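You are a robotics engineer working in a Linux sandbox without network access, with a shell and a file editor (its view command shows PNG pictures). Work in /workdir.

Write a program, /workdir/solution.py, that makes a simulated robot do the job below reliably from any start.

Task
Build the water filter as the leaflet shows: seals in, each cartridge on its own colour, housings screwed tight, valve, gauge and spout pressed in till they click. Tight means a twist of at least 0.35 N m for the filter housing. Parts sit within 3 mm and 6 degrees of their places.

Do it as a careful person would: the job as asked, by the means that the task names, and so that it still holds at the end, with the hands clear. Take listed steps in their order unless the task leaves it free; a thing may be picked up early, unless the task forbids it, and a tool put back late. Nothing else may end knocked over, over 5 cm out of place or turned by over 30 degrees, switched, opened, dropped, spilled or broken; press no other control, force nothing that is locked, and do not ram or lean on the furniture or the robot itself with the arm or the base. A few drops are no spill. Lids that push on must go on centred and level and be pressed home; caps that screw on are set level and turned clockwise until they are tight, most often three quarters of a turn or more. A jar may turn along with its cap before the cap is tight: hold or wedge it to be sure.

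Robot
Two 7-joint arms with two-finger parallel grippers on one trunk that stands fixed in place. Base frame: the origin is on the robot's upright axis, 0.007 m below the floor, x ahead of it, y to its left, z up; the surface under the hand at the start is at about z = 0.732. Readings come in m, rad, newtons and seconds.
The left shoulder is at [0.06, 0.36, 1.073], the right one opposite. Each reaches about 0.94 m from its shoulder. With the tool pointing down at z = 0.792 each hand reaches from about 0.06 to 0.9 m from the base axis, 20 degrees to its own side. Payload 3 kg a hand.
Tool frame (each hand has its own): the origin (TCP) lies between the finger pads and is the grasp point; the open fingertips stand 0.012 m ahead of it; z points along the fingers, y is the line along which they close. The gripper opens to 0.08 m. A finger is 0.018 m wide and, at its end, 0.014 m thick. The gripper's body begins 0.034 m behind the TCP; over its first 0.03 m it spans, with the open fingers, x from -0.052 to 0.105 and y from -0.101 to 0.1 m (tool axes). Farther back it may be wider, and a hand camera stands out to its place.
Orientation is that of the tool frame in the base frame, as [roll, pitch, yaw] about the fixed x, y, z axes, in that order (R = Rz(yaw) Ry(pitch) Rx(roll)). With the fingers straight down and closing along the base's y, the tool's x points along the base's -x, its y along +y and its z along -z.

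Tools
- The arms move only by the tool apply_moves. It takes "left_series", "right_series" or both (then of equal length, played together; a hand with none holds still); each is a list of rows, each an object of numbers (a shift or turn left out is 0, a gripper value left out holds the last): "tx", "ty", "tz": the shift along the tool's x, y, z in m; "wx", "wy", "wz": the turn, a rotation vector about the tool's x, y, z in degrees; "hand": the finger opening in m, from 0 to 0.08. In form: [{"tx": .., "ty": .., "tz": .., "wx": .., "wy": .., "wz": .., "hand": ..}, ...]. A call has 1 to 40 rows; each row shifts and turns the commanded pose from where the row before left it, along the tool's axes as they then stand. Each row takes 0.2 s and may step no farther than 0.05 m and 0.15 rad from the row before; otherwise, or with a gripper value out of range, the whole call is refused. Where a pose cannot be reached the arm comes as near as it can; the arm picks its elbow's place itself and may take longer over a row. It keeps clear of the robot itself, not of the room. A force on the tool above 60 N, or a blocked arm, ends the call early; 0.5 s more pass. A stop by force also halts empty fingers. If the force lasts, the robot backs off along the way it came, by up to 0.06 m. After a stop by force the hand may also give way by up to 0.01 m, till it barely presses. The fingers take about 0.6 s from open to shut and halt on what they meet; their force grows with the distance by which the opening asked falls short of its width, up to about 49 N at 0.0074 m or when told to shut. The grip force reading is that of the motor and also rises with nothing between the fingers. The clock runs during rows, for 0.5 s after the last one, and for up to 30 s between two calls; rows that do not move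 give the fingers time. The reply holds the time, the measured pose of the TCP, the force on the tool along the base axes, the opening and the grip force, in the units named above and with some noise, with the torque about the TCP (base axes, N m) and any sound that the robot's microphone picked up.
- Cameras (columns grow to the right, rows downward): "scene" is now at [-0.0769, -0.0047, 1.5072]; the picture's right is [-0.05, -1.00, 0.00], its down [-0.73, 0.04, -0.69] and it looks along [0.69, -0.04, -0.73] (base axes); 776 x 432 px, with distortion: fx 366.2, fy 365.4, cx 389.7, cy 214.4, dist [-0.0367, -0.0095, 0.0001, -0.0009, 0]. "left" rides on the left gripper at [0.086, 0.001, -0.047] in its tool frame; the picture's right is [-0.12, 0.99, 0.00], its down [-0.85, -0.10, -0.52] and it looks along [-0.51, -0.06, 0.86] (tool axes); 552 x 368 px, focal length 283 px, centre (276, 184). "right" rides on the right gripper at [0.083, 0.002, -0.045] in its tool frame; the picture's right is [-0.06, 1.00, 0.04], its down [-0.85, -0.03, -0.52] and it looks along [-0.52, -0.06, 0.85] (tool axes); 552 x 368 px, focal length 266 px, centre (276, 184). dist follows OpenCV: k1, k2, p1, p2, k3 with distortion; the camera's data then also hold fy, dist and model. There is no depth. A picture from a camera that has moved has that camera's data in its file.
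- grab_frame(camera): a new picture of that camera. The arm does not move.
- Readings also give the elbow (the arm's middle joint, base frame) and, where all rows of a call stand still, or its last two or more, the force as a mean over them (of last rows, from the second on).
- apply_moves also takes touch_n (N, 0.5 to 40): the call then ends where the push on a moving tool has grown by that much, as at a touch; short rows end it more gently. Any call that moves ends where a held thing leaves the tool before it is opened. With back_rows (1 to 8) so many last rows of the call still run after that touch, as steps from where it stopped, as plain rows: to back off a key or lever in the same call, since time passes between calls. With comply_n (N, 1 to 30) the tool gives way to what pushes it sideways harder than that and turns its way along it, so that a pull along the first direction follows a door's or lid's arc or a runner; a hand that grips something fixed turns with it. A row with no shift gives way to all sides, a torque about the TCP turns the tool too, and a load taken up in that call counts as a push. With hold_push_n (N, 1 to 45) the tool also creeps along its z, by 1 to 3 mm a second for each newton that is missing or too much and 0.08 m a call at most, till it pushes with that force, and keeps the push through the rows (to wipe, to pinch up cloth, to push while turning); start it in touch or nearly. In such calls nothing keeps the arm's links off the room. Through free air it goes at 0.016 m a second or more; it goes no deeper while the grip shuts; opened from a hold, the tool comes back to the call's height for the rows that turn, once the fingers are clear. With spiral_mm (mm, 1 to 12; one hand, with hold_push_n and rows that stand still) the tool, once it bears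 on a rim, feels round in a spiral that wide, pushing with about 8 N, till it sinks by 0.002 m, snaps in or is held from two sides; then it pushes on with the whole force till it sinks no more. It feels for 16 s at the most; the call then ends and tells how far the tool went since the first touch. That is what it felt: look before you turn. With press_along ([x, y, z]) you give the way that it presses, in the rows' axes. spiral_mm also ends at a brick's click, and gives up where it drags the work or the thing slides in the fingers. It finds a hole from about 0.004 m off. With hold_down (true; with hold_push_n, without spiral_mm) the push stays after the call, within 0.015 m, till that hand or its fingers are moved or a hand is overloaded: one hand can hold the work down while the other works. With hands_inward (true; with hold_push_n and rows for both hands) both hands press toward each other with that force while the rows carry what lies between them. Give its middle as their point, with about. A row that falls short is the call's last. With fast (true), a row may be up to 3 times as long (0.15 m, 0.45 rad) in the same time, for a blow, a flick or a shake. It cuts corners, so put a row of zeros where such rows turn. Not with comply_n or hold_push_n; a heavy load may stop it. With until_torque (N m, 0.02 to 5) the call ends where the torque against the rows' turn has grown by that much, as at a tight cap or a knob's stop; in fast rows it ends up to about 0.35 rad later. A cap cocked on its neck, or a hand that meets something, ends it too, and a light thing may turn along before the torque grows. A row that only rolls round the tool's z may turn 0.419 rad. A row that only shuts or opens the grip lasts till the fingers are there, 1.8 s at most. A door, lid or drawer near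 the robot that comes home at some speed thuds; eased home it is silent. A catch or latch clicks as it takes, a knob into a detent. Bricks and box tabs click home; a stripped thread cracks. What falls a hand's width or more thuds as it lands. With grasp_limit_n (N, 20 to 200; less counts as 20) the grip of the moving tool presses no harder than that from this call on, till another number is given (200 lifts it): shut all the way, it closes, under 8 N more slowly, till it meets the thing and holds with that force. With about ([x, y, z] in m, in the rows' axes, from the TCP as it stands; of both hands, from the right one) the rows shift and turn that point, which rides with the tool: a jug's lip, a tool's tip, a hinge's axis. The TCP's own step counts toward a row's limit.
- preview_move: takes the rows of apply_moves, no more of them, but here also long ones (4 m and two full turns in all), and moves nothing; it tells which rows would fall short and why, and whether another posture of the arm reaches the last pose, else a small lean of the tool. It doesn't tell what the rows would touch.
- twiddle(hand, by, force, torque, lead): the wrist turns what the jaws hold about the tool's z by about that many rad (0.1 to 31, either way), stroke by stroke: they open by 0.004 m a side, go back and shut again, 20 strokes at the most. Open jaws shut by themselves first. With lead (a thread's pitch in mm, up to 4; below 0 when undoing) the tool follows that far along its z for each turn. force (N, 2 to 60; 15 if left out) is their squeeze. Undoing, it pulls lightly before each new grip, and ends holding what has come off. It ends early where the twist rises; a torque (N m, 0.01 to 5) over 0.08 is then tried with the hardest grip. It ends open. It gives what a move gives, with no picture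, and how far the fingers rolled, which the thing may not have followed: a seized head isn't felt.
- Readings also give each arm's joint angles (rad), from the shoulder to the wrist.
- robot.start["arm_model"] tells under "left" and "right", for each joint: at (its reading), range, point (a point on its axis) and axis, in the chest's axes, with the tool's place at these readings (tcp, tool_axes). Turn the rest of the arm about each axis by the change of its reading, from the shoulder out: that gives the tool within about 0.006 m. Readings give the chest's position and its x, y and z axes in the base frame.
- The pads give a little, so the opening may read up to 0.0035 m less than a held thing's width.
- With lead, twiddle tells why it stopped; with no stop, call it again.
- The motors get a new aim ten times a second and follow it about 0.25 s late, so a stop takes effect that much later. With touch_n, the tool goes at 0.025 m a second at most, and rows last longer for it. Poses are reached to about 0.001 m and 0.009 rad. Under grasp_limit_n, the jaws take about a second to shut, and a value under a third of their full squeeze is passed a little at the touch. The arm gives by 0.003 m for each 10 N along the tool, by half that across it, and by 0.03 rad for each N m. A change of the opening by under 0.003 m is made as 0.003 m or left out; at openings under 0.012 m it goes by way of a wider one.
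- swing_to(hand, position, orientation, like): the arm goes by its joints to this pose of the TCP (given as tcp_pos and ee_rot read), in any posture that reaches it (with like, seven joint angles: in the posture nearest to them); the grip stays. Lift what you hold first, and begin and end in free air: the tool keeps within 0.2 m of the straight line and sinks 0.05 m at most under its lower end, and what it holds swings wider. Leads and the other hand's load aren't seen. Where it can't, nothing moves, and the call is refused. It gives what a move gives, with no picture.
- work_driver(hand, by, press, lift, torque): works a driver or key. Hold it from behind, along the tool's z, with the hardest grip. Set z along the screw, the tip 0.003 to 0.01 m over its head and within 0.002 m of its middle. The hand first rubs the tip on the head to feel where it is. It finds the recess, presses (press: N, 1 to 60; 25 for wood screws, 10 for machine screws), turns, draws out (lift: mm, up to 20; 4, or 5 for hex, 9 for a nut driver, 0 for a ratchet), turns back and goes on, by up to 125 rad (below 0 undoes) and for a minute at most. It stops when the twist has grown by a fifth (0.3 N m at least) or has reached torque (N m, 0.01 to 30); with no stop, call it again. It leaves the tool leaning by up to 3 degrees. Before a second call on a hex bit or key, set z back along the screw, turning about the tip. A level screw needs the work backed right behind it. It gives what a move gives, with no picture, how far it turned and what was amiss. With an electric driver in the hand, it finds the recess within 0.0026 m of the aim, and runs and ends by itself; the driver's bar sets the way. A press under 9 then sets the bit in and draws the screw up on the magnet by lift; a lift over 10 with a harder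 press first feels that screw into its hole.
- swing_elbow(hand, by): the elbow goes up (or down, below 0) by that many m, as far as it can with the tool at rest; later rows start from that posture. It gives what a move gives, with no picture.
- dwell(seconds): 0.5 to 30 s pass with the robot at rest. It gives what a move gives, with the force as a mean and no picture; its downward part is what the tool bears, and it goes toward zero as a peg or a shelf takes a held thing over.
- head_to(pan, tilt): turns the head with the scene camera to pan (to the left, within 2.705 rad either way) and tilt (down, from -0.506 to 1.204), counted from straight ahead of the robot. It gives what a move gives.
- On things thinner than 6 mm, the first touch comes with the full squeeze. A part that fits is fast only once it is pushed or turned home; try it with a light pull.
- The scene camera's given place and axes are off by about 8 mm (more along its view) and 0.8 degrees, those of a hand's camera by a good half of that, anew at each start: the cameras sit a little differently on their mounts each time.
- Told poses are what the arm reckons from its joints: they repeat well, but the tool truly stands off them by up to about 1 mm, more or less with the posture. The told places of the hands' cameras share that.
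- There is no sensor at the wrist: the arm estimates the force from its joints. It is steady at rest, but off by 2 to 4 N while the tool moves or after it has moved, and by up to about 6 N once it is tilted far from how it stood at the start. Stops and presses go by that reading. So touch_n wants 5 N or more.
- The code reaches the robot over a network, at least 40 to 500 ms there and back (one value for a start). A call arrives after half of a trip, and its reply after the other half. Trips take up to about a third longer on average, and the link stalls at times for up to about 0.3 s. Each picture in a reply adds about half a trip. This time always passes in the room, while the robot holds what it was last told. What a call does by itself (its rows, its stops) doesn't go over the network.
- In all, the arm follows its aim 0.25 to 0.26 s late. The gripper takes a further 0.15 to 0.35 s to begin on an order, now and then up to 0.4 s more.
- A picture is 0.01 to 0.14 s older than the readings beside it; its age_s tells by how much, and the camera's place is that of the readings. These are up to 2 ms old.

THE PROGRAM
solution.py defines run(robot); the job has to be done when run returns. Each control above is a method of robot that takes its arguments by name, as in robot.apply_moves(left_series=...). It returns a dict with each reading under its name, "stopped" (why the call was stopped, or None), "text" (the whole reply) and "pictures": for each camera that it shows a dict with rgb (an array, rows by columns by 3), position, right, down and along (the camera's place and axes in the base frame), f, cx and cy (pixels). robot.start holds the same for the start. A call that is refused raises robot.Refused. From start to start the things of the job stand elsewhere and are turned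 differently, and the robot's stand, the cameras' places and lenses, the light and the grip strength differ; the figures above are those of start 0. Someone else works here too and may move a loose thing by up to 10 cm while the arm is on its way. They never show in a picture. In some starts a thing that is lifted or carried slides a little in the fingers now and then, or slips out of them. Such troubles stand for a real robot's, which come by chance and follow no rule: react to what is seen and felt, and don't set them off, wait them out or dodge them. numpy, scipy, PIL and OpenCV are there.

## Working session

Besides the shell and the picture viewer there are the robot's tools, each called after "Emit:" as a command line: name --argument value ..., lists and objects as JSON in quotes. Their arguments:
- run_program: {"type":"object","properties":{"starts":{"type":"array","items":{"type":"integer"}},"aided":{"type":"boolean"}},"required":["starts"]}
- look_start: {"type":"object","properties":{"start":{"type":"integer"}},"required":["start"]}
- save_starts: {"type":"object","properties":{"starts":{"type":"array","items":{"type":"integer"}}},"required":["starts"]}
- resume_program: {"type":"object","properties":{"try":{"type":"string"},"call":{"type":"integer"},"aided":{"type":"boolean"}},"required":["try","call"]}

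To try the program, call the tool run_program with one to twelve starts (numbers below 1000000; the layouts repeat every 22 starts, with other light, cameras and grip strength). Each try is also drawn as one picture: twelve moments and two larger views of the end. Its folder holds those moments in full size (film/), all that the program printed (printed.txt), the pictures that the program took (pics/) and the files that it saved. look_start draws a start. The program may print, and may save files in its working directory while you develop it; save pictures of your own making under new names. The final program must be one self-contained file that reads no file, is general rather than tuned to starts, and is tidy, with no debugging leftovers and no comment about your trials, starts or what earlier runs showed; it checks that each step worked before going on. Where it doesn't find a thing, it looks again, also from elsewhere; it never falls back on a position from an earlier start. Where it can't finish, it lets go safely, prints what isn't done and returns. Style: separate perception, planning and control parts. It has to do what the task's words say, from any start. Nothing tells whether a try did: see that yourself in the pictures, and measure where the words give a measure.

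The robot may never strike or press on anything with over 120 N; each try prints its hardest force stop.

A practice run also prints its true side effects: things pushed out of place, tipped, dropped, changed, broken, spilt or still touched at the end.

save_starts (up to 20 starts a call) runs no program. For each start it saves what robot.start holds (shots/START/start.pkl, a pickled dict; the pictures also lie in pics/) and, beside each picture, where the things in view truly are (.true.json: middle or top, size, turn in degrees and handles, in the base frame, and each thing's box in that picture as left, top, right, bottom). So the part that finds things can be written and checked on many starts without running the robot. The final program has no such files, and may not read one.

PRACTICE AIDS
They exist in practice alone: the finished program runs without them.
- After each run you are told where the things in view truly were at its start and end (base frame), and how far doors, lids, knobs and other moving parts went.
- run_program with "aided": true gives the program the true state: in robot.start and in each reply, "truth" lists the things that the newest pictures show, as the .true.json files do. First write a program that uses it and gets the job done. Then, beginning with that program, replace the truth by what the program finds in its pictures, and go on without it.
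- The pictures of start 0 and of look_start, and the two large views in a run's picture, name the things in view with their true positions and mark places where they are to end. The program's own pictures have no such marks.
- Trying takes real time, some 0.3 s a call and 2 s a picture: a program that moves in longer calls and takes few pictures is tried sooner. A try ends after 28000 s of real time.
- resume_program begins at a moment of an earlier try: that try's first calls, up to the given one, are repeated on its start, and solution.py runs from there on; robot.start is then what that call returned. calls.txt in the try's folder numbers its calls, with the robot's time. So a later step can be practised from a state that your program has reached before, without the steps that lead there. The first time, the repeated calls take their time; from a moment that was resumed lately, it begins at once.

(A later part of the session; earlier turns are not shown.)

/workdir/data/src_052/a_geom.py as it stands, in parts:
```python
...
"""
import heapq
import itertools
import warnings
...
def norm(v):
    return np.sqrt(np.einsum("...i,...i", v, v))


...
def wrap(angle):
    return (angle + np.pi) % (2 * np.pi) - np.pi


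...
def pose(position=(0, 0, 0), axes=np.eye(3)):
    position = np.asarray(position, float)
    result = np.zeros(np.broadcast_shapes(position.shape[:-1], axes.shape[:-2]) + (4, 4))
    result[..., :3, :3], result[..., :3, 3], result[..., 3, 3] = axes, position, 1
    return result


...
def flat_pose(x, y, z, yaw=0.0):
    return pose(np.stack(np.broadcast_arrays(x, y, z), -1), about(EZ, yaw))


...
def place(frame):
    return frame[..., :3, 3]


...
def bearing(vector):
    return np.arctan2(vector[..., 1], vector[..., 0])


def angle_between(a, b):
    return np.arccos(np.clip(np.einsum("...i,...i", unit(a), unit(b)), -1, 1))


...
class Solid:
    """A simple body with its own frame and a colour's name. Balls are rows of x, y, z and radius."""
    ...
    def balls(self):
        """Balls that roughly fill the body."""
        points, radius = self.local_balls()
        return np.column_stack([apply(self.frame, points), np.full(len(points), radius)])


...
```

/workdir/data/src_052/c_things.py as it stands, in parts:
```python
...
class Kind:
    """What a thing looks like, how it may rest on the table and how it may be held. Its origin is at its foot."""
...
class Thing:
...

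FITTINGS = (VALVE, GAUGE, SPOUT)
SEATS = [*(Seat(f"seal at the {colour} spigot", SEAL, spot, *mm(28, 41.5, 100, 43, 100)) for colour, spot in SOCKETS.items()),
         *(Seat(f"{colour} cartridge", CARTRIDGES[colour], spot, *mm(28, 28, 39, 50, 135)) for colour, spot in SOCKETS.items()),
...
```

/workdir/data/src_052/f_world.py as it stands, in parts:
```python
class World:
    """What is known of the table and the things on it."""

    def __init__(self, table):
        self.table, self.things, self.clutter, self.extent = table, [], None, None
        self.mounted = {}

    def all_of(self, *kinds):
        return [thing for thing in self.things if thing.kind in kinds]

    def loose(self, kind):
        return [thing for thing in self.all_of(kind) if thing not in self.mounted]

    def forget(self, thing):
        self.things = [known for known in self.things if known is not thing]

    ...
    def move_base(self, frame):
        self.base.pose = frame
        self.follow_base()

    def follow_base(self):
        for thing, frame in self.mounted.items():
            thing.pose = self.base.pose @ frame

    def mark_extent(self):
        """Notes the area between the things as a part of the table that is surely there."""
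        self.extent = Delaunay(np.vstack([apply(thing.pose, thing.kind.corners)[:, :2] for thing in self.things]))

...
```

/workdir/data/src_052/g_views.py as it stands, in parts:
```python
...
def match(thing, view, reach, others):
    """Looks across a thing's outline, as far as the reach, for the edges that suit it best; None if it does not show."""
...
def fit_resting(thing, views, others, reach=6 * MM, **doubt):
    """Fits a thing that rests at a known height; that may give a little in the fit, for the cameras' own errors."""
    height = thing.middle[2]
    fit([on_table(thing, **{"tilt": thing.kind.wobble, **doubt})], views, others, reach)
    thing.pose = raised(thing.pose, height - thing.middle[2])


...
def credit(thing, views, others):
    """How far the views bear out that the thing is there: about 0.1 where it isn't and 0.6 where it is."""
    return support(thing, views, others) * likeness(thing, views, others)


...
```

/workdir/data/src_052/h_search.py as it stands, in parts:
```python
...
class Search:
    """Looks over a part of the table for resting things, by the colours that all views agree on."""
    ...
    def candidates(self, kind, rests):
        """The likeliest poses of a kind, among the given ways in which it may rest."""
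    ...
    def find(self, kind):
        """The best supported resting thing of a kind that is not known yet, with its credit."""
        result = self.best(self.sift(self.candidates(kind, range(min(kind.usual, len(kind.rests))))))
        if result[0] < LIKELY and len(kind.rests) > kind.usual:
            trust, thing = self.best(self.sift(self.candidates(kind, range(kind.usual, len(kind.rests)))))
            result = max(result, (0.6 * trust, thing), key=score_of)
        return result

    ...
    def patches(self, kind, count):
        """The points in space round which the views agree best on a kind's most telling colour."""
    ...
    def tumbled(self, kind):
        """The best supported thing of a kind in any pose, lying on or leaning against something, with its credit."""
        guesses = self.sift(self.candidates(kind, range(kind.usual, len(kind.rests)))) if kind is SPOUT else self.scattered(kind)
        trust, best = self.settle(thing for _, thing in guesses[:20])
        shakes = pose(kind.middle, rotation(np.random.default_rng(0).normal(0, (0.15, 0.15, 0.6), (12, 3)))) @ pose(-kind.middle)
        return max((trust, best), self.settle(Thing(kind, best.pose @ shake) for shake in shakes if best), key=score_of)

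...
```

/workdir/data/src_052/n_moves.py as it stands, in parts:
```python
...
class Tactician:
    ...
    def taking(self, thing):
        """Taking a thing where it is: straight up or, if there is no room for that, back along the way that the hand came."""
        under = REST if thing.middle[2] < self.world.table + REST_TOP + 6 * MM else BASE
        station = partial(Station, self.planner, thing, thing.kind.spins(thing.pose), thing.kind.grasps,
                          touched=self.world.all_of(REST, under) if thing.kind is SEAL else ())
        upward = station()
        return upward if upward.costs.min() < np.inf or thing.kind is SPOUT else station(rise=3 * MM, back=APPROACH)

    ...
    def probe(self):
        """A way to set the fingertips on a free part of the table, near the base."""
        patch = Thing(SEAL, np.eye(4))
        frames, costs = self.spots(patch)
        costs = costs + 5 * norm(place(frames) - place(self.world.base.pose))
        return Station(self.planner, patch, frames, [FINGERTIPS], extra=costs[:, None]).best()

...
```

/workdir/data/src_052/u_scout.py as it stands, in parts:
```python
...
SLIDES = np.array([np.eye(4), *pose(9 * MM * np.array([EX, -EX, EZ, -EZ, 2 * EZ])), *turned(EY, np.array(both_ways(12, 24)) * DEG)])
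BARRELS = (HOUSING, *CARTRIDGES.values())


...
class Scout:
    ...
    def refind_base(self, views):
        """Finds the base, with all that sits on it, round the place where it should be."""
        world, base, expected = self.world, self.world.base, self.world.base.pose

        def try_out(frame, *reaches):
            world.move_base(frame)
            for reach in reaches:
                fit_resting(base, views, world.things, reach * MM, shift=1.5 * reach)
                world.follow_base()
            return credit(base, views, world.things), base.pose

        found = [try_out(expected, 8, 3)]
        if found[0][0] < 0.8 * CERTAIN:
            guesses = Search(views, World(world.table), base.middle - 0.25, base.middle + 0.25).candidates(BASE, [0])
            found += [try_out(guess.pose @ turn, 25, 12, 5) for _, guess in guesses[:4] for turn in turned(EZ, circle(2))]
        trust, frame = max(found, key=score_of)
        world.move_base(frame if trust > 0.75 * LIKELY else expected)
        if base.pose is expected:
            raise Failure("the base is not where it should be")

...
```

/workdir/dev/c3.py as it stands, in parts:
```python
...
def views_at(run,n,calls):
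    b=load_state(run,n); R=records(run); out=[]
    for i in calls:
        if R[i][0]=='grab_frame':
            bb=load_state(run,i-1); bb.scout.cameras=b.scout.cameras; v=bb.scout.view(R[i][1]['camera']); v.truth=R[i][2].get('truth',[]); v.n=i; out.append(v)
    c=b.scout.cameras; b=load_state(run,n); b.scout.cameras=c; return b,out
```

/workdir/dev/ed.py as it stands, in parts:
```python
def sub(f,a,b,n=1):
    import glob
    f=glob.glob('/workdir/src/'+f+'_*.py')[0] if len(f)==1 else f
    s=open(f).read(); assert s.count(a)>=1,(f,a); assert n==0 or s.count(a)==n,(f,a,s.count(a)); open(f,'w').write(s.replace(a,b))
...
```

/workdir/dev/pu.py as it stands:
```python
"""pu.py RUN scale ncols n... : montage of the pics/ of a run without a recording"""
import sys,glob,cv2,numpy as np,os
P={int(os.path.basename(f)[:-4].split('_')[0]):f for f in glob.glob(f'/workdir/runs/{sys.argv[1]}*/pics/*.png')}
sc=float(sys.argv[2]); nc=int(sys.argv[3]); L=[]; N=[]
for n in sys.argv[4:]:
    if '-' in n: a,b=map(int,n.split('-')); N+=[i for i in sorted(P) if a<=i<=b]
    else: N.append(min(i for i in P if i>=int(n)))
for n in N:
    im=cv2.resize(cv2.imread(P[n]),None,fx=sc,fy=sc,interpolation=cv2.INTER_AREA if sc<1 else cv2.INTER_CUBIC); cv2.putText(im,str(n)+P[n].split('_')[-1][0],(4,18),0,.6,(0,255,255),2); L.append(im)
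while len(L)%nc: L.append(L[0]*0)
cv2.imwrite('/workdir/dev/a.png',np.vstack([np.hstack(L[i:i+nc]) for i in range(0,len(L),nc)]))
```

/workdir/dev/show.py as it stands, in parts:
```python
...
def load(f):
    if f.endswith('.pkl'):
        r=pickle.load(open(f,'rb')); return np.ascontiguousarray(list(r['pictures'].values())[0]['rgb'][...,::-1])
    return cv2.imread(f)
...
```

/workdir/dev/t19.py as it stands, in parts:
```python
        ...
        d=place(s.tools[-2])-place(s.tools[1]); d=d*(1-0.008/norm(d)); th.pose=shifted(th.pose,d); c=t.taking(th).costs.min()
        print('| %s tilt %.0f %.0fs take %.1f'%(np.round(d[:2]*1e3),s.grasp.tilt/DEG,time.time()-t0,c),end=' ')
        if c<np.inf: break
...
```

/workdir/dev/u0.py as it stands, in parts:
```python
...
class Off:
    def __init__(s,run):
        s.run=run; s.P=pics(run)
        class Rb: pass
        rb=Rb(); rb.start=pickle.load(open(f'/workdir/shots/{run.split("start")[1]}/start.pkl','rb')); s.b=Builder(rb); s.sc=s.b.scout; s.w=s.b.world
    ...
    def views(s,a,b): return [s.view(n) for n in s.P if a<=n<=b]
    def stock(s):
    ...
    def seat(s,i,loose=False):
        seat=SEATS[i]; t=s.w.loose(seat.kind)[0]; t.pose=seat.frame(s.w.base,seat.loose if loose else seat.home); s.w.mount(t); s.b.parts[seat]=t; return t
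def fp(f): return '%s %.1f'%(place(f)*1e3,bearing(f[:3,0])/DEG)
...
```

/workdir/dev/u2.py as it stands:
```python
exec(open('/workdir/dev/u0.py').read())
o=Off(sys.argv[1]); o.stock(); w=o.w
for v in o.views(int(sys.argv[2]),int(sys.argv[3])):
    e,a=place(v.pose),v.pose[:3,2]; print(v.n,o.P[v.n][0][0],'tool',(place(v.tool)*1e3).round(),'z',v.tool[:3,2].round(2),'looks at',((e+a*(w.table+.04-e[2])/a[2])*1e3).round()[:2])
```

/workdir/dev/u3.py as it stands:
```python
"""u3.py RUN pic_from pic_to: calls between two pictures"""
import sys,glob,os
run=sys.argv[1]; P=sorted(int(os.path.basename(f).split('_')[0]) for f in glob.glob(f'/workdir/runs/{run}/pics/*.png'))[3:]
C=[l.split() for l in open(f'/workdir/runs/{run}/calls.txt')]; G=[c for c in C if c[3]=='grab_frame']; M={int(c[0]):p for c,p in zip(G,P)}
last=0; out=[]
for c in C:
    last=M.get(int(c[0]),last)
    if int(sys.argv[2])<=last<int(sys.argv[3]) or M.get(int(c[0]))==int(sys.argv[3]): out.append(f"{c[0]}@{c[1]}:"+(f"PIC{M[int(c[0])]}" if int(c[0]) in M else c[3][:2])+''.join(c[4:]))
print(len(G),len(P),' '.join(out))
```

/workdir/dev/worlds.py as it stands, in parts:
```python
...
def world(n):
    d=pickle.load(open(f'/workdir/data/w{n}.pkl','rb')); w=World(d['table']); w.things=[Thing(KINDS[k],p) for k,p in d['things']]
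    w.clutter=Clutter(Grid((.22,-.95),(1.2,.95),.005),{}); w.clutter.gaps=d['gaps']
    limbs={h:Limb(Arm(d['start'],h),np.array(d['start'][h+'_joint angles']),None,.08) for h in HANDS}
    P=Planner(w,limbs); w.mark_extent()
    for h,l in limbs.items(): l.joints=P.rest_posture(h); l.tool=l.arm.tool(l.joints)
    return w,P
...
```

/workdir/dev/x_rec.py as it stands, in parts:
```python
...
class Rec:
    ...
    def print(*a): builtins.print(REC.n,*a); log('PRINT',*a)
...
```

Emit:
resume_program --try "054_start227" --call 309 --aided true

```text
start 227: the program crashed; ended at 592 s after 0 calls; force stops 0; side effects: none; picture: runs/056_start227/film.png
truly, at the start (base frame, m): filter base middle [0.706, -0.168, 0.754], turned 78.0 degrees; red seal middle [0.571, -0.271, 0.745], turned -2.0 degrees; white sediment cartridge middle [0.459, -0.43, 0.779], turned 79.0 degrees; red seal middle [0.572, -0.187, 0.745], turned -172.0 degrees; black carbon cartridge middle [0.811, -0.203, 0.779], turned 144.0 degrees; red seal middle [0.569, -0.102, 0.745], turned -11.0 degrees; orange mineral cartridge middle [0.578, -0.355, 0.779], turned -11.0 degrees; filter housing middle [0.851, -0.067, 0.757], turned 9.0 degrees; filter housing middle [0.634, 0.303, 0.757], turned 99.0 degrees; filter housing middle [0.385, 0.172, 0.757], turned -78.0 degrees; inlet valve middle [0.738, 0.104, 0.737], turned -88.0 degrees; pressure gauge middle [0.824, 0.087, 0.742], turned -59.0 degrees; swan neck spout middle [0.499, 0.154, 0.812], turned 108.0 degrees; fittings block middle [0.575, 0.146, 0.74], turned 108.0 degrees; turmeric cup middle [0.543, -0.444, 0.746], turned 52.0 degrees; leaflet middle [0.396, -0.145, 0.862], turned 93.0 degrees
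truly, at the end (base frame, m): filter base middle [0.694, -0.196, 0.754], turned 84.0 degrees; white sediment cartridge middle [0.662, -0.279, 0.807], turned -82.0 degrees; red seal middle [0.672, -0.193, 0.759], turned 125.0 degrees; black carbon cartridge middle [0.672, -0.194, 0.807], turned 164.0 degrees; red seal middle [0.663, -0.279, 0.759], turned -26.0 degrees; orange mineral cartridge middle [0.681, -0.108, 0.807], turned 27.0 degrees; filter housing middle [0.672, -0.193, 0.825], turned -163.0 degrees; filter housing middle [0.634, 0.303, 0.757], turned 99.0 degrees; filter housing middle [0.662, -0.279, 0.831], turned 166.0 degrees; inlet valve middle [0.738, 0.104, 0.737], turned -88.0 degrees; pressure gauge middle [0.824, 0.087, 0.742], turned -59.0 degrees; swan neck spout middle [0.499, 0.154, 0.812], turned 108.0 degrees; seal rest middle [0.577, -0.189, 0.736], turned 90.0 degrees; turmeric cup middle [0.543, -0.444, 0.746], turned 52.0 degrees; chilli cup middle [0.599, -0.494, 0.746], turned 150.0 degrees; mustard seed cup middle [0.726, -0.543, 0.746], turned 86.0 degrees
[0.6671, -0.3117, 0.8627] [-0.951, 1.169, 0.846, 1.679, 0.684, 1.286, 0.859] 0.0655 [0.3001, 0.5, 1.1692] [-0.258, -0.934, -0.183, 2.58, -0.15, 1.489, -0.356]
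probe only
```

Emit:
resume_program --try "054_start227" --call 306 --aided true

```text
start 227: the program crashed; ended at 585 s after 0 calls; force stops 0; side effects: none; picture: runs/057_start227/film.png
truly, at the start (base frame, m): filter base middle [0.706, -0.168, 0.754], turned 78.0 degrees; red seal middle [0.571, -0.271, 0.745], turned -2.0 degrees; white sediment cartridge middle [0.459, -0.43, 0.779], turned 79.0 degrees; red seal middle [0.572, -0.187, 0.745], turned -172.0 degrees; black carbon cartridge middle [0.811, -0.203, 0.779], turned 144.0 degrees; red seal middle [0.569, -0.102, 0.745], turned -11.0 degrees; orange mineral cartridge middle [0.578, -0.355, 0.779], turned -11.0 degrees; filter housing middle [0.851, -0.067, 0.757], turned 9.0 degrees; filter housing middle [0.634, 0.303, 0.757], turned 99.0 degrees; filter housing middle [0.385, 0.172, 0.757], turned -78.0 degrees; inlet valve middle [0.738, 0.104, 0.737], turned -88.0 degrees; pressure gauge middle [0.824, 0.087, 0.742], turned -59.0 degrees; swan neck spout middle [0.499, 0.154, 0.812], turned 108.0 degrees; fittings block middle [0.575, 0.146, 0.74], turned 108.0 degrees; turmeric cup middle [0.543, -0.444, 0.746], turned 52.0 degrees; leaflet middle [0.396, -0.145, 0.862], turned 93.0 degrees
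truly, at the end (base frame, m): filter base middle [0.694, -0.196, 0.754], turned 84.0 degrees; white sediment cartridge middle [0.662, -0.279, 0.807], turned -82.0 degrees; red seal middle [0.672, -0.193, 0.759], turned 125.0 degrees; black carbon cartridge middle [0.672, -0.194, 0.807], turned 164.0 degrees; red seal middle [0.663, -0.279, 0.759], turned -26.0 degrees; filter housing middle [0.672, -0.193, 0.825], turned -163.0 degrees; filter housing middle [0.634, 0.303, 0.757], turned 99.0 degrees; filter housing middle [0.662, -0.279, 0.831], turned 166.0 degrees; inlet valve middle [0.738, 0.104, 0.737], turned -88.0 degrees; pressure gauge middle [0.824, 0.087, 0.742], turned -59.0 degrees; swan neck spout middle [0.499, 0.154, 0.812], turned 108.0 degrees; seal rest middle [0.577, -0.189, 0.736], turned 90.0 degrees; turmeric cup middle [0.543, -0.444, 0.746], turned 52.0 degrees; leaflet middle [0.396, -0.145, 0.862], turned 93.0 degrees; chilli cup middle [0.599, -0.494, 0.746], turned 150.0 degrees; mustard seed cup middle [0.726, -0.543, 0.746], turned 86.0 degrees
[0.6672, -0.3113, 0.863] [-0.951, 1.169, 0.846, 1.681, 0.684, 1.285, 0.859] 0.0655 [0.5979, -0.1644, 0.9237] [0.382, 0.668, 0.431, 1.834, 0.087, 0.054, -0.101]
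probe only
```

```bash
cd /workdir && python - <<'EOF'
import glob,re
n=0;bad=[]
for f in sorted(glob.glob('runs/0[345]*/log.txt')):
    L=[l for l in open(f) if re.match(r'\d+ [lr] ',l)]
    last={}
    for i,l in enumerate(L):
        m=re.match(r'(\d+) ([lr]) (grip (\d+))?.* w(-?[\d.]+)',l)
        if not m: continue
        w=float(m[5])
        if m[3]:
            n+=1; g=float(m[4]); nxt=next((float(re.search(r' w(-?[\d.]+)',x)[1]) for x in L[i+1:i+2] if x.split()[1]==m[2]),None)
            if nxt is not None and abs(nxt-w)>2 and 'grip' not in L[i+1]: bad.append((f[5:-8],m[1],'from',last.get(m[2]),'ask',g,'got',w,'next',nxt))
        last[m[2]]=w
print(n,len(bad))
op=[b for b in bad if b[5]>0]; print(len(op))
for b in op[-25:]: print(*b)
cl=[b for b in bad if b[5]==0 and b[3] and abs(b[7]-b[3])<3]; print(len(cl))
for b in cl[-10:]: print(*b)
EOF
```

```text
9562 30
0
0
```

Emit:
resume_program --try "054_start227" --call 305 --aided true

```text
start 227: the program crashed; ended at 584 s after 0 calls; force stops 0; side effects: filter bowl2 is still touched; picture: runs/058_start227/film.png
truly, at the start (base frame, m): filter base middle [0.706, -0.168, 0.754], turned 78.0 degrees; red seal middle [0.571, -0.271, 0.745], turned -2.0 degrees; white sediment cartridge middle [0.459, -0.43, 0.779], turned 79.0 degrees; red seal middle [0.572, -0.187, 0.745], turned -172.0 degrees; black carbon cartridge middle [0.811, -0.203, 0.779], turned 144.0 degrees; red seal middle [0.569, -0.102, 0.745], turned -11.0 degrees; orange mineral cartridge middle [0.578, -0.355, 0.779], turned -11.0 degrees; filter housing middle [0.851, -0.067, 0.757], turned 9.0 degrees; filter housing middle [0.634, 0.303, 0.757], turned 99.0 degrees; filter housing middle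 [0.385, 0.172, 0.757], turned -78.0 degrees; inlet valve middle [0.738, 0.104, 0.737], turned -88.0 degrees; pressure gauge middle [0.824, 0.087, 0.742], turned -59.0 degrees; swan neck spout middle [0.499, 0.154, 0.812], turned 108.0 degrees; fittings block middle [0.575, 0.146, 0.74], turned 108.0 degrees; turmeric cup middle [0.543, -0.444, 0.746], turned 52.0 degrees; leaflet middle [0.396, -0.145, 0.862], turned 93.0 degrees
truly, at the end (base frame, m): filter base middle [0.702, -0.166, 0.754], turned 77.0 degrees; white sediment cartridge middle [0.66, -0.245, 0.807], turned -89.0 degrees; red seal middle [0.68, -0.161, 0.759], turned 118.0 degrees; black carbon cartridge middle [0.681, -0.161, 0.807], turned 156.0 degrees; red seal middle [0.661, -0.245, 0.759], turned -33.0 degrees; orange mineral cartridge middle [0.701, -0.077, 0.807], turned 20.0 degrees; filter housing middle [0.68, -0.161, 0.825], turned -170.0 degrees; filter housing middle [0.634, 0.303, 0.757], turned 99.0 degrees; filter housing middle [0.66, -0.245, 0.831], turned 158.0 degrees; inlet valve middle [0.738, 0.104, 0.737], turned -88.0 degrees; pressure gauge middle [0.824, 0.087, 0.742], turned -59.0 degrees; swan neck spout middle [0.499, 0.154, 0.812], turned 108.0 degrees; seal rest middle [0.577, -0.189, 0.736], turned 90.0 degrees; leaflet middle [0.396, -0.145, 0.862], turned 93.0 degrees; turmeric cup middle [0.543, -0.444, 0.746], turned 52.0 degrees; chilli cup middle [0.599, -0.494, 0.746], turned 150.0 degrees
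[0.6646, -0.2516, 0.8629] [-0.904, 1.176, 0.892, 1.747, 0.719, 1.169, 0.824] 0.066 [0.5976, -0.1646, 0.9237] [0.382, 0.668, 0.431, 1.834, 0.089, 0.054, -0.101]
probe only
```

```bash
cd /workdir && python - <<'EOF'
import pickle,glob
for f in sorted(glob.glob('runs/05[6-9]_start227/probe.pkl')):
    d=pickle.load(open(f,'rb')); print(f,d['stopped'],[l for l in d['text'].split('\n') if not l.startswith(('left','chest','head'))])
EOF
```

```text
runs/056_start227/probe.pkl None ['t: 591.9', 'right_tcp_pos: [0.6671, -0.3117, 0.8627]', 'right_ee_rot: [-1.663, -1.539, 0.129]', 'right_contact_force: [1.3, -0.5, 2.4]', 'right_ft_torque: [-0.16, -0.03, -0.2]', 'right_width: 0.0655', 'right_grip_force: 0.0', 'right_joint angles: [-0.951, 1.169, 0.846, 1.679, 0.684, 1.286, 0.859]', 'right_elbow: [0.2921, -0.578, 1.146]']
runs/057_start227/probe.pkl None ['t: 585.4', 'right_tcp_pos: [0.6672, -0.3113, 0.863]', 'right_ee_rot: [-1.679, -1.54, 0.145]', 'right_contact_force: [-0.4, 1.4, 2.5]', 'right_ft_torque: [-0.27, -0.05, -0.45]', 'right_width: 0.0655', 'right_grip_force: 0.0', 'right_joint angles: [-0.951, 1.169, 0.846, 1.681, 0.684, 1.285, 0.859]', 'right_elbow: [0.2922, -0.5779, 1.146]', "right joints allow a turn about the tool's z of: [1.396, -4.887]"]
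runs/058_start227/probe.pkl None ['t: 584.5', 'right_tcp_pos: [0.6646, -0.2516, 0.8629]', 'right_ee_rot: [-1.904, -1.555, 0.373]', 'right_contact_force: [-1.9, -1.8, 3.0]', 'right_mean force: [0.47, -1.01, 3.16]', 'right_ft_torque: [-0.42, -0.19, -0.34]', 'right_width: 0.066', 'right_grip_force: 2.1', 'right_joint angles: [-0.904, 1.176, 0.892, 1.747, 0.719, 1.169, 0.824]', 'right_elbow: [0.3029, -0.5651, 1.147]', "right joints allow a turn about the tool's z of: [1.396, -4.887]"]
```

```bash
cd /workdir && cp data/solution_054.py solution.py && sed -n '/^class Solid/,$p' src/a_geom.py | grep -n "class \|def \|self.frame\b.*=" | head -50; sed -n '/^class Solid/,/^class Box/p' src/a_geom.py | head -50; cat dev/ed.py; cat dev/hooks.py | cut -c1-260
```

```text
1:class Solid:
4:    def __init__(self, frame, colour):
5:        self.frame, self.local, self.colour = frame, inverse(frame), colour
7:    def first_hit(self, origin, direction):
11:    def distance(self, points):
14:    def lowest(self, frame):
18:    def contour(self, eye, step):
23:    def balls(self):
29:class Cylinder(Solid):
30:    def __init__(self, start, end, radius, colour, bore=0.0, rims=(-1, 1)):
35:    def hit(self, origin, direction):
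44:    def extent(self, direction):
47:    def local_distance(self, points):
53:    def local_contour(self, eye, step):
66:    def local_balls(self):
73:class Box(Solid):
74:    def __init__(self, low, high, colour, frame=np.eye(4)):
79:    def hit(self, origin, direction):
84:    def extent(self, direction):
87:    def local_distance(self, points):
91:    def local_contour(self, eye, step):
99:    def local_balls(self):
105:class RoundedBox(Box):
108:    def __init__(self, low, high, radius, colour):
112:    def hit(self, origin, direction):
117:    def local_contour(self, eye, step):
125:def carried(frame, balls):
131:def ball_gap(a, b):
140:def hidden_by_balls(eye, points, balls):
class Solid:
    """A simple body with its own frame and a colour's name. Balls are rows of x, y, z and radius."""

    def __init__(self, frame, colour):
        self.frame, self.local, self.colour = frame, inverse(frame), colour

    def first_hit(self, origin, direction):
        """Ray parameter of the first hit, or infinity."""
        return self.hit(apply(self.local, origin), direction @ self.local[:3, :3].T)

    def distance(self, points):
        return self.local_distance(apply(self.local, points))

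    def lowest(self, frame):
        up, height = (frame @ self.frame)[2, :3], (frame @ self.frame)[2, 3]
        return height - self.extent(up)

    def contour(self, eye, step):
        """Points and tangents of the edges and outlines that may show from the eye."""
        points, tangents = self.local_contour(apply(self.local, eye), step)
        return apply(self.frame, points), tangents @ self.frame[:3, :3].T

    def balls(self):
        """Balls that roughly fill the body."""
        points, radius = self.local_balls()
        return np.column_stack([apply(self.frame, points), np.full(len(points), radius)])


class Cylinder(Solid):
    def __init__(self, start, end, radius, colour, bore=0.0, rims=(-1, 1)):
        start, end = np.asarray(start, float), np.asarray(end, float)
        super().__init__(pose((start + end) / 2, axes_along(end - start)), colour)
        self.half, self.radius, self.bore, self.rims = norm(end - start) / 2, radius, bore, rims

    def hit(self, origin, direction):
        near, far = pipe(origin, direction, self.radius)
        low, high = slab(origin[..., 2], direction[..., 2], self.half)
        near, far = np.maximum(np.maximum(near, low), 0), np.minimum(far, high)
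        if self.bore:
            enter, leave = pipe(origin, direction, self.bore)
            near = np.where((enter <= near) & (near < leave), leave, near)
        return np.where(near < far, near, np.inf)

    def extent(self, direction):
        return self.half * abs(direction[2]) + self.radius * norm(direction[:2])

    def local_distance(self, points):
        out = np.hypot(points[..., 0], points[..., 1])
        radial = np.maximum(out - self.radius, self.bore - out) if self.bore else out - self.radius
        axial = np.abs(points[..., 2]) - self.half
def sub(f,a,b,n=1):
    import glob
    f=glob.glob('/workdir/src/'+f+'_*.py')[0] if len(f)==1 else f
    s=open(f).read(); assert s.count(a)>=1,(f,a); assert n==0 or s.count(a)==n,(f,a,s.count(a)); open(f,'w').write(s.replace(a,b))
def cut(f,a,b,new):
    """replaces from the start of a up to the start of b"""
    import glob
    f=glob.glob('/workdir/src/'+f+'_*.py')[0] if len(f)==1 else f
    s=open(f).read(); assert s.count(a)==1,(f,a,s.count(a)); i=s.index(a); j=s.index(b,i+1) if b else len(s); open(f,'w').write(s[:i]+new+s[j:])
hook(Scout,'refresh',lambda s,b,r,t,views,**k: log('   refresh',t.kind.name,'moved',(t.middle-apply(b,t.kind.middle))*1e3,'%.1fdeg'%(gap(b,t.pose)[1]/DEG),'sup %.2f like %.2f'%(support(t,views,s.world.things),likeness(t,views,s.world.things)),rel(s.world.mount
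SEEN=[]
hook(Scout,'view',lambda s,b,r,*a: (SEEN.append(r),SEEN.__delitem__(slice(0,-3))))
def _ml(s,b,views,hand,*a,**k):
    l=s.rig.limbs[hand]; w=s.world; views=list(SEEN)
    if views and l.load and l.grasp.frame is not b: log('   load slid',rel(inverse(l.grasp.frame)@b),'in base',rel(inverse(w.base.pose)@l.load.pose),'sup',np.array([[support(t,[v],w.things) for v in views] for t in (l.load,w.base)]).ravel(),'d',np.array([norm(
hook(Scout,'measure_load',_ml,lambda s,hand,*a,**k:(SEEN.clear(),s.rig.limbs[hand].grasp.frame)[1])
hook(Scout,'calibrate',lambda s,b,r,*a: log('   cams',[rel(c.pose) for c in s.cameras.values()],'table %.4f'%s.world.table,tr(s.world.base)))
hook(Search,'best',lambda s,b,r,*a,**k: r and r[1] and log('   found',r[1].kind.name,'%.2f'%r[0],r[1].middle*1e3))
hook(Builder,'fill',None,lambda s,seat: log('=====',seat.name))
hook(Tactician,'pick',lambda s,b,r,*a: log('   pick',[h and '%s tilt %.0f w%.0f cost %.1f'%(h.hand,h.grasp.tilt/DEG,h.grasp.width*1e3,h.cost) for h in r]))
hook(Scout,'relocate',lambda s,b,r,t,*a: log('   relocate',t.kind.name,'moved',(t.middle-apply(b,t.kind.middle))*1e3,'%.1fdeg'%(gap(b,t.pose)[1]/DEG),tr(t)),lambda s,t,*a,**k:t.pose)
hook(Tactician,'stroke',lambda s,b,r,t,turn,*a: r and log('   stroke %.2f of %.2f %s tilt %.0f w%.0f cost %.1f'%(r[1],turn,r[0].hand,r[0].grasp.tilt/DEG,r[0].grasp.width*1e3,r[0].cost)))
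hook(Search,'in_seat',lambda s,b,r,t: log('   in_seat %.2f'%r[0],rel(inverse(s.world.base.pose)@r[1].pose),tr(r[1])))
def draw(v,things,focus,others,r=200,span=.06):
    sc=float(np.clip(r/(span*v.focal/norm(focus-place(v.pose))),1,8)); c=v.project(focus)[0]; c=np.clip(c,0,[552,368])
    M=np.array([[sc,0,r-sc*c[0]],[0,sc,r-sc*c[1]]]); im=cv2.warpAffine(np.clip(v.rgb/v.camera.grey*95,0,255).astype(np.uint8)[...,::-1].copy(),M,(2*r,2*r),flags=cv2.INTER_CUBIC)
    for t in things:
        l=outline(t,place(v.pose),span/25,others); l=l[v.shows(l.points)]
        for p in v.project(l.points)[0]@M[:,:2].T+M[:,2]:
            x,y=int(round(p[0])),int(round(p[1]))
            if 0<=x<2*r and 0<=y<2*r: im[y:y+2,x:x+2]=(0,255,0)
    cv2.putText(im,str(REC.n),(4,18),0,.6,(0,255,255),2); return im
SHEET=[]; DRAW=[int(x) for x in os.environ.get('DRAW','').split(',') if x]
def show(views,things,focus,others):
    if REC.n in DRAW:
        SHEET.extend(draw(v,things,focus,others,span=float(os.environ.get('SPAN',.06))) for v in views[:4]); L=SHEET+[SHEET[0]*0]*(-len(SHEET)%4 if len(SHEET)>4 else 0)
        cv2.imwrite('/workdir/dev/a.png',np.vstack([np.hstack(L[i:i+4]) for i in range(0,len(L),4)]))
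hook(Scout,'measure_load',lambda s,b,v,hand,*a,**k: s.rig.limbs[hand].load and show(SEEN,[s.rig.limbs[hand].load,s.world.base],place(s.rig.limbs[hand].load.pose),s.world.things))
hook(Scout,'refresh',lambda s,b,r,t,views,**k: (t.kind is not BASE or os.environ.get('BASE')) and show(views,[t,s.world.base],t.middle,s.world.things))
if hasattr(Scout,'feel_table'): hook(Scout,'feel_table',lambda s,b,r: log('   table %.4f -> %.4f'%(b,s.world.table)),lambda s:s.world.table)
```

```bash
cd /workdir && cat > /tmp/e.py <<'EOF'
exec(open('/workdir/dev/ed.py').read())
sub('a','import heapq\n','import copy\nimport heapq\n')
sub('a','''    def first_hit(self, origin, direction):
''','''    def moved(self, frame):
        twin = copy.copy(self)
        Solid.__init__(twin, frame @ self.frame, self.colour)
        return twin

    def first_hit(self, origin, direction):
''')
sub('f','''    def mark_extent(self):
''','''    def assembly(self):
        """The base with the tall parts that sit on it, as a kind of its own."""
        parts = [solid.moved(frame) for thing, frame in self.mounted.items() if thing.kind in BARRELS for solid in thing.kind.solids]
        return Kind("assembly", BASE.solids + parts, BASE.rests)

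    def mark_extent(self):
''')
sub('u','BARRELS = (HOUSING, *CARTRIDGES.values())\n','')
sub('c','FITTINGS = (VALVE, GAUGE, SPOUT)\n','BARRELS, FITTINGS = (HOUSING, *CARTRIDGES.values()), (VALVE, GAUGE, SPOUT)\n')
EOF
python /tmp/e.py; cat > dev/u4.py <<'EOF'
exec(open('/workdir/dev/c3.py').read())
import re,time
def ranks(V,w,tag):
    base=w.base; out=[]
    rng=np.random.default_rng(1); c=base.middle+rng.uniform(-.07,.07,3)
    for kind,leaf in ((BASE,0),(BASE,1),(w.assembly(),1)):
        ww=World(w.table); ww.things=w.all_of(LEAFLET)*leaf; t=time.time()
        G=Search(V,ww,c-.25,c+.25).candidates(kind,[0])
        ok=[(i,s,abs(wrap(bearing(g.pose[:3,0])-bearing(base.pose[:3,0])))) for i,(s,g) in enumerate(G) if norm(place(g.pose)-place(base.pose))<.03 and abs(np.sin(bearing(g.pose[:3,0])-bearing(base.pose[:3,0])))<.25]
        rival=max([s for i,(s,g) in enumerate(G) if i not in [o[0] for o in ok]],default=0)
        out.append(('#%d %.2f %3.0f'%(ok[0][0],ok[0][1],ok[0][2]/DEG) if ok else 'NONE       ')+' r%.2f'%rival)
    print(tag,len(w.mounted),len(V),' | '.join(out),flush=True)
for f in sorted(glob.glob('/workdir/runs/05[0-3]*/log.txt')):
    run=f.split('/')[-2]; L=open(f).read().split('\n'); n=0; seen=0
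    for i,l in enumerate(L):
        m=re.match(r'(\d+) ',l)
        if m: n=int(m[1])
        if l.startswith('PRINT') and ': ' in l and 'seal' not in l and seen<1:
            P=[]
            for x in L[i:]:
                m=re.match(r'(\d+) pic',x)
                if m: P.append(int(m[1]))
                if 'found' in x: break
            if len(P)<12: continue
            seen+=1; b,V=views_at(run,P[-1],P[-13:]); ranks(V,b.world,f'{run} {n}')
EOF
OMP_NUM_THREADS=1 timeout 560 python dev/u4.py
```

```text
050_start189 283 6 13 #0 0.24   1 r0.18 | #0 0.24   1 r0.18 | #0 0.45   1 r0.08
050_start206 320 7 13 #0 0.21   3 r0.11 | #0 0.21   3 r0.11 | #0 0.30   3 r0.12
050_start218 495 9 13 #0 0.16   8 r0.14 | #0 0.16   8 r0.14 | #0 0.40   3 r0.18
052_start199 547 10 13 #0 0.13   1 r0.08 | #0 0.13   1 r0.08 | #0 0.26   1 r0.15
052_start200 375 8 13 #0 0.17   4 r0.08 | #0 0.17   4 r0.08 | #0 0.33   1 r0.10
052_start201 217 5 13 #0 0.30   1 r0.16 | #0 0.30   1 r0.16 | #0 0.40   1 r0.10
052_start203 294 7 13 #0 0.18   1 r0.10 | #0 0.18   1 r0.10 | #0 0.36   1 r0.13
052_start209 205 6 13 #0 0.17   1 r0.11 | #0 0.15   1 r0.13 | #0 0.34   1 r0.08
053_start211 238 6 13 #0 0.23   1 r0.14 | #0 0.23   1 r0.14 | #0 0.36   1 r0.07
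053_start216 568 10 13 #0 0.19   1 r0.12 | #0 0.19   1 r0.12 | #0 0.35   1 r0.16
053_start219 387 8 13 #0 0.18   2 r0.10 | #0 0.18   2 r0.10 | #0 0.36   2 r0.11
```

```bash
cd /workdir && cat > /tmp/e.py <<'EOF'
exec(open('/workdir/dev/ed.py').read())
sub('f','''    def __init__(self, table):
        self.table, self.things, self.clutter, self.extent = table, [], None, None''','''    def __init__(self, table, things=()):
        self.table, self.things, self.clutter, self.extent = table, list(things), None, None''')
sub('u','''        world, base, expected = self.world, self.world.base, self.world.base.pose

''','''        world, base, expected, leaflets = self.world, self.world.base, self.world.base.pose, self.world.all_of(LEAFLET)

''')
sub('u','''            return credit(base, views, world.things), base.pose

        found =''','''            return 0.0 if any(map(base.overlaps, leaflets)) else credit(base, views, world.things), base.pose

        found =''')
sub('u','''            guesses = Search(views, World(world.table), base.middle - 0.25, base.middle + 0.25).candidates(BASE, [0])
''','''            guesses = Search(views, World(world.table, leaflets), base.middle - 0.25, base.middle + 0.25).candidates(world.assembly(), [0])
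''')
EOF
python /tmp/e.py; cat > dev/u1.py <<'EOF'
exec(open('/workdir/dev/u0.py').read())
o=Off('054_start227'); o.stock(); w=o.w; sc=o.sc
for i in range(7): o.seat(i)
w.things=[*w.all_of(BASE,LEAFLET),*w.mounted]; base=w.base
for a,b in ((353,381),):
    V=o.views(a,b); e=(w.base,V,w.things)
    w.move_base(flat_pose(.704,-.166,w.table,77*DEG)); sc.refind_base(V); print(fp(base.pose),credit(*e))
rng=np.random.default_rng(0)
for i in range(14):
    w.move_base(flat_pose(.44+rng.normal()*.02,-.16+rng.normal()*.05,w.table,(93+180*(i%2))*DEG))
    for r in (25,12,5): fit_resting(base,V,w.things,r*MM,shift=1.5*r); w.follow_base()
    print(fp(base.pose),'%.2f'%credit(*e),any(map(base.overlaps,w.all_of(LEAFLET))))
EOF
OMP_NUM_THREADS=1 python dev/u1.py; python dev/u3.py 054_start228 250 420 | sed 's/@[0-9.]*:/:/g; s/ [0-9]*:sw/ s/g; s/ [0-9]*:ap/ A/g'; python dev/pu.py 054_start228 0.45 6 230 237 238 244 245 251 257 260 262-300
```

```text
[ 729.946 -170.649  729.388] 98.3 0.4763060621926659
[ 430.709 -166.839  729.388] 93.5 0.08 True
[ 434.08  -165.71   729.388] -79.0 0.12 True
[ 429.024 -138.485  729.388] 93.5 0.08 True
[ 462.214 -112.561  729.388] -92.8 0.03 True
[ 433.888 -218.129  729.388] 93.6 0.06 True
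[ 429.82  -151.495  729.388] -86.5 0.35 True
[ 393.499 -170.94   729.388] 93.0 0.00 True
[ 412.388 -195.241  729.388] -87.2 0.00 True
[ 431.259 -175.747  729.388] 93.5 0.09 True
[ 426.883 -102.973  729.388] -86.5 0.15 True
[425.949 -87.965 729.388] 93.5 0.07 True
[ 429.498 -145.972  729.388] -86.5 0.35 True
[ 459.369 -159.845  729.388] 88.5 0.02 True
[ 425.866 -206.005  729.388] -81.8 0.24 True
195 195 215:PIC251 A A A A A 221:PIC257 s 223:PIC260 A s s 227:PIC264 A A A s s s 234:PIC271 235:PIC272 A 237:PIC274 238:PIC275 A 240:PIC277 241:PIC278 A A A A s 247:PIC285 A A A A A 253:PIC291 s 255:PIC293 s s s 259:PIC298 s 261:PIC300 s 263:PIC302 s s s 267:PIC306 s 269:PIC308 s 271:PIC310 s 273:PIC312 s 275:PIC315 s s 278:PIC318 s 280:PIC320 s 282:PIC322 s 284:PIC324 s 286:PIC326 s 288:PIC329 s 290:PIC331 s 292:PIC333 s s 295:PIC336 s 297:PIC338 s 299:PIC341 s s s 303:PIC345 s 305:PIC347 s 307:PIC349 s 309:PIC351 s 311:PIC353 s s 314:PIC356 s 316:PIC358 s 318:PIC360 s 320:PIC363 s s 323:PIC366 s 325:PIC368 s 327:PIC371 s 329:PIC373 s 331:PIC375 s 333:PIC377 s s 336:PIC380 s s 339:PIC384 s 341:PIC386 s 343:PIC388 s s s 347:PIC392 s 349:PIC394 s 351:PIC396 s 353:PIC398 s 355:PIC400 s s 358:PIC403 s 360:PIC405 s 362:PIC407 s 364:PIC410 s 366:PIC412 s 368:PIC414 s 370:PIC416 s 372:PIC418 s
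```

View /workdir/dev/a.png

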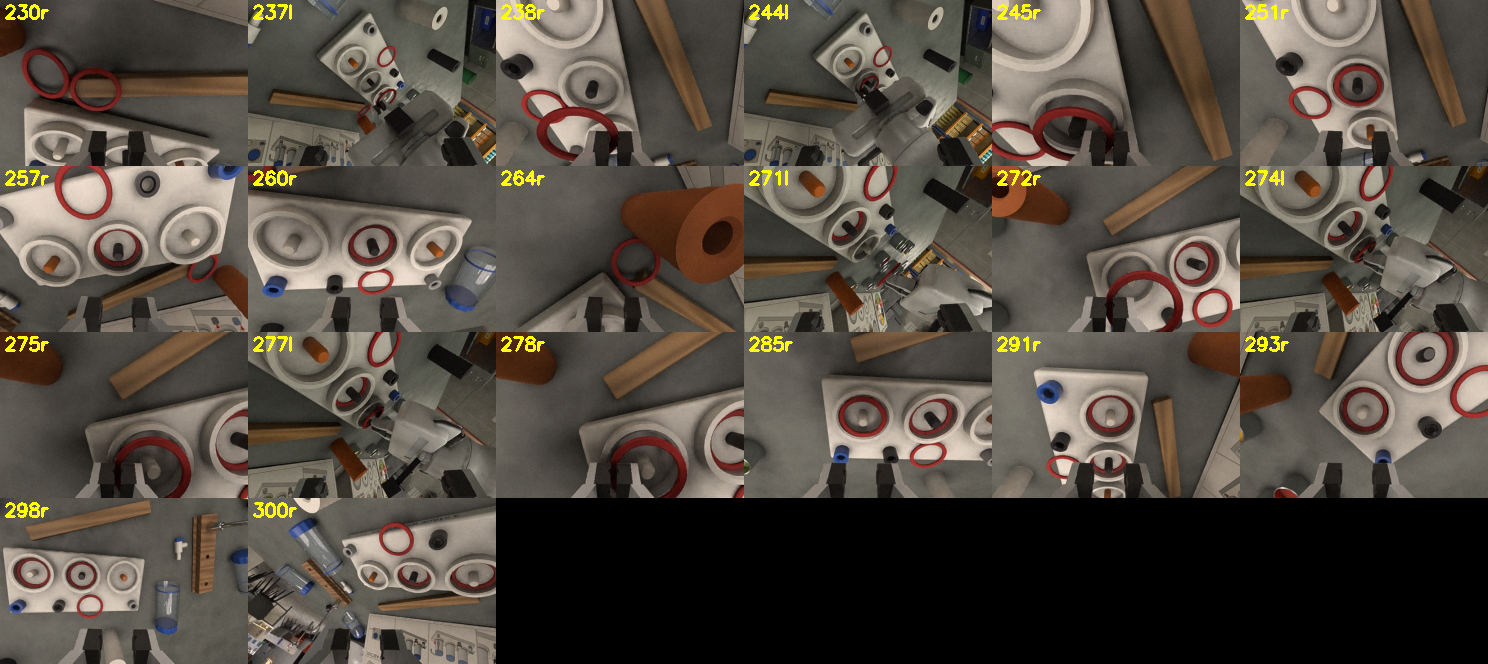

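```bash
cd /workdir && OMP_NUM_THREADS=1 python dev/u2.py 054_start228 326 345; cat > dev/u5.py <<'EOF'
exec(open('/workdir/dev/u0.py').read())
o=Off('054_start228'); o.stock(); w=o.w; sc=o.sc
o.seat(0); o.seat(1); w.forget(w.loose(SEAL)[0])
V=o.views(298,326); w.move_base(flat_pose(.723,-.172,w.table,88*DEG)); sc.refind_base(V); print(fp(w.base.pose))
def tell(tag,r,V):
    t=r[1]
    if t is None: return print(tag,None)
    w.things.append(t); c=o.b.tactician.taking(t).costs.min(); w.forget(t)
    print(tag,'%.2f'%r[0],t.middle*1e3-[0,0,w.table*1e3],'tilt %.0f'%(angle_between(t.pose[:3,2],EZ)/DEG),'take %.1f'%c)
tell('find',Search(V,w,*WORK_AREA).find(SEAL),V)
true=Thing(SEAL,pose((.773,-.156,w.table+.028))); tell('true',(credit(true,V,w.things),true),V)
for a,b in ((329,333),(336,341)):
    C=o.views(a,b); S=Search(C,w,true.middle-.11,true.middle+.11)
    tell('close find',S.find(SEAL),C); tell('tumbled',S.tumbled(SEAL),C); tell('true',(credit(true,C,w.things),true),C)
EOF
OMP_NUM_THREADS=1 python dev/u5.py
```

```text
326 r tool [ 568. -153. 1071.] z [ 0.17  0.03 -0.98] looks at [ 504. -158.]
329 r tool [ 746. -167.  863.] z [ 0.28  0.24 -0.93] looks at [ 769. -151.]
331 r tool [ 707. -183.  846.] z [ 0.32  0.24 -0.92] looks at [ 726. -158.]
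333 r tool [744. -77. 849.] z [ 0.03 -0.4  -0.92] looks at [ 749. -102.]
336 r tool [710. -61. 973.] z [-0.24  0.04 -0.97] looks at [709. -91.]
338 r tool [ 743. -218.  919.] z [-0.34  0.45 -0.83] looks at [708. -75.]
341 r tool [ 769. -126.  960.] z [-0.05  0.22 -0.97] looks at [696. -85.]
345 l tool [ 472.  547. 1064.] z [-0.14  0.31 -0.94] looks at [528. 537.]
[ 723.017 -172.194  731.637] 87.8
find 0.42 [ 764.2   -141.506    2.   ] tilt 0 take inf
true 0.46 [ 773. -156.   30.] tilt 0 take 0.1
close find 0.68 [ 771.223 -149.578    2.   ] tilt 0 take inf
tumbled 0.06 [ 797.592 -150.522   21.426] tilt 44 take inf
true 0.49 [ 773. -156.   30.] tilt 0 take 0.1
close find 0.67 [ 766.733 -156.388    2.   ] tilt 0 take inf
tumbled 0.18 [ 777.91  -153.409   42.187] tilt 45 take 3.7
true 0.57 [ 773. -156.   30.] tilt 0 take 0.1
```

```bash
cd /workdir && cat >> dev/u5.py <<'EOF'
for a,b in ((329,333),(336,341),(298,302)):
    C=o.views(a,b); S=Search(C,w,true.middle-.11,true.middle+.11); print([(p-true.middle)*1e3 for p in S.patches(SEAL,3)])
print(SEAL.reach,SEAL.balls.shape,SEAL.balls[:3],SEAL.grain)
EOF
sed -i 's/^for a,b in ((329,333),(336,341)):/for a,b in ():/' dev/u5.py; OMP_NUM_THREADS=1 python dev/u5.py; grep -l "PRINT seal.*\(slipped\|not where\|too high\|not to be seen\|askew\)" runs/0[2345]*/log.txt | tr '\n' ' '; grep -h "relocate seal" runs/0[2345]*/log.txt | wc -l;  grep "relocate seal" runs/0[2345]*/log.txt | cut -c6-170 | tail -30; ls runs/*/rec.pkl | wc -l
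```

```text
[ 723.017 -172.194  731.637] 87.8
find 0.42 [ 764.2   -141.506    2.   ] tilt 0 take inf
true 0.46 [ 773. -156.   30.] tilt 0 take 0.1
[array([19.,  4., -9.])]
[array([16., -2., -3.])]
[array([16.,  1.,  0.])]
0.0305 (8, 4) [[0.025 0.    0.002 0.004]
 [0.017 0.017 0.002 0.004]
 [0.    0.025 0.002 0.004]] 0.0025
runs/034_start16/log.txt runs/039_start15/log.txt runs/042_start78/log.txt runs/050_start205/log.txt runs/050_start214/log.txt runs/053_start212/log.txt 8
034_start16/log.txt:   relocate seal moved [-3.88 13.29 26.8 ] 83.2deg TE [ 0.64 -1.02  0.4 ] yaw -43.0 tilt 27
034_start16/log.txt:   relocate seal moved [15.18 -2.52 29.18] 139.1deg TE [ 0.38 -1.14  1.03] yaw -116.0 tilt 16
039_start15/log.txt:   relocate seal moved [-17.91   7.35  26.81] 58.9deg TE [0.16 0.26 1.29] yaw -34.0 tilt 0
042_start79/log.txt:   relocate seal moved [2.47 5.87 0.  ] 0.0deg TE [-4.18 -1.08  0.7 ] yaw -168.0 tilt 0
042_start79/log.txt:   relocate seal moved [-0.17  0.23  0.  ] 0.0deg TE [-0.97  4.29  0.7 ] yaw -119.0 tilt 0
042_start79/log.txt:   relocate seal moved [ 5.32 -7.08  0.  ] 0.0deg TE [-3.44  2.37  0.7 ] yaw 32.0 tilt 0
042_start79/log.txt:   relocate seal moved [-0.07 -8.28  0.  ] 0.0deg TE [2.14 4.17 0.7 ] yaw -168.0 tilt 0
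049_start180/log.txt:   relocate seal moved [ 2.4  -0.7  -4.76] 28.0deg TE [-1.33  0.15  0.16] yaw 165.0 tilt 21
127
```

```bash
cd /workdir && python dev/u3.py 054_start240 60 150; grep -h "passed its limit" runs/0[45]*/log.txt | cut -c1-230 | tail; grep -l "passed its limit" runs/0[45]*/log.txt | tr '\n' ' '
```

```text
357 357 56@170.3:PIC74 57@173.9:ap 58@175.2:ap 59@181.7:ap 60@183.4:ap 61@184.7:ap 62@187.0:sw 63@187.2:PIC82 64@192.1:sw 65@192.3:PIC85 66@199.8:sw 67@200.1:PIC87 68@202.8:sw 69@205.2:sw 70@208.4:sw 71@211.3:sw 72@211.6:PIC93 73@214.8:sw 74@217.8:sw 75@218.1:PIC97 76@221.5:sw 77@221.7:PIC99 78@233.6:ap 79@236.6:sw 80@236.8:PIC103 81@240.5:ap 82@241.8:ap 83@243.6:ap 84@246.6:sw 85@249.4:sw 86@250.6:sw 87@252.3:sw 88@254.1:sw 89@258.7:sw 90@258.9:PIC114 91@259.2:PIC115 92@263.1:ap 93@263.3:PIC118 94@263.6:PIC119 95@266.0:ap 96@267.6:ap 97@268.7:ap 98@270.2:ap 99@271.5:sw 100@271.7:PIC125 101@273.1:ap 102@276.0:ap 103@279.3:ap 104@282.3:ap 105@283.8:ap 106@283.9:PIC132 107@288.8:sw 108@289.0:PIC134 109@291.2:ap 110@294.1:sw 111@294.4:PIC138 112@298.1:ap 113@299.4:ap 114@301.1:ap 115@303.4:sw 116@305.6:sw 117@307.3:sw 118@309.4:sw 119@313.6:sw 120@314.0:PIC148 121@314.3:PIC149 122@318.4:ap
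441 r swing  t989 p[ 643.1 -486.2  998.6] F[ 1.2 -2.2 -0.3] T[0.25 0.46 0.22] w68.6 ['hardest press of base, trunk or arm so far: 68 N', 'stopped (right hand): F passed its limit at 180 N (the readings are from after the stop); th
PRINT black cartridge: the right arm was stopped on its way: stopped (right hand): the force on the tool passed its limit at 180 N (the readings are from after the stop); the commanded pose is now the measured one
728 r swing  t1679 p[ 554.5 -566.1  979. ] F[ 0.6 -1.7 -2.3] T[ 0.23  0.21 -0.17] w47.3 ['hardest press of base, trunk or arm so far: 68 N', 'stopped (right hand): F passed its limit at 79 N (the readings are from after the stop);
PRINT white cartridge: the right arm was stopped on its way: stopped (right hand): the force on the tool passed its limit at 79 N (the readings are from after the stop); the commanded pose is now the measured one
965 r swing  t2293 p[ 335.  -647.   906.3] F[ 2.7 -1.2  1.6] T[-0.26  0.63  0.52] w47.3 ['hardest press of base, trunk or arm so far: 68 N', 'stopped (right hand): F passed its limit at 179 N (the readings are from after the stop)
PRINT white cartridge: the right arm was stopped on its way: stopped (right hand): the force on the tool passed its limit at 179 N (the readings are from after the stop); the commanded pose is now the measured one
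82 r rows11 {'touch_n': 25} t223 p[ 521.4 -226.1  775.9] F[-0.1 -0.8  0.7] T[ 0.18 -0.04 -0.04] w22.0 ['stopped in row 11 (right hand): F passed its limit at 60 N (the readings are from after the stop); the commanded pose is now t
55 r rows16  t183 p[ 773.1 -256.9  761.9] F[-8.8  4.6  2.7] T[ 0.56 -1.29  0.41] w70.8 ['stopped in row 9 (right hand): F passed its limit at 60 N (the readings are from after the stop); the commanded pose is now the measured one'
56 r grip 80  t186 p[ 769.7 -257.8  762.5] F[-14.8   0.1   5. ] T[-0.08 -3.31 -0.29] w70.8 ['stopped in row 1 (right hand): F passed its limit at 131 N (the readings are from after the stop); the commanded pose is now the measured
162 r rows11 {'touch_n': 25} t331 p[ 731.  -396.6  768.4] F[-0.7 -0.8  0.7] T[ 0.17 -0.1   0.02] w21.9 ['stopped in row 9 (right hand): F passed its limit at 60 N (the readings are from after the stop); the commanded pose is now t
runs/042_start79/log.txt runs/044_start91/log.txt runs/050_start214/log.txt runs/050_start218/log.txt 
```

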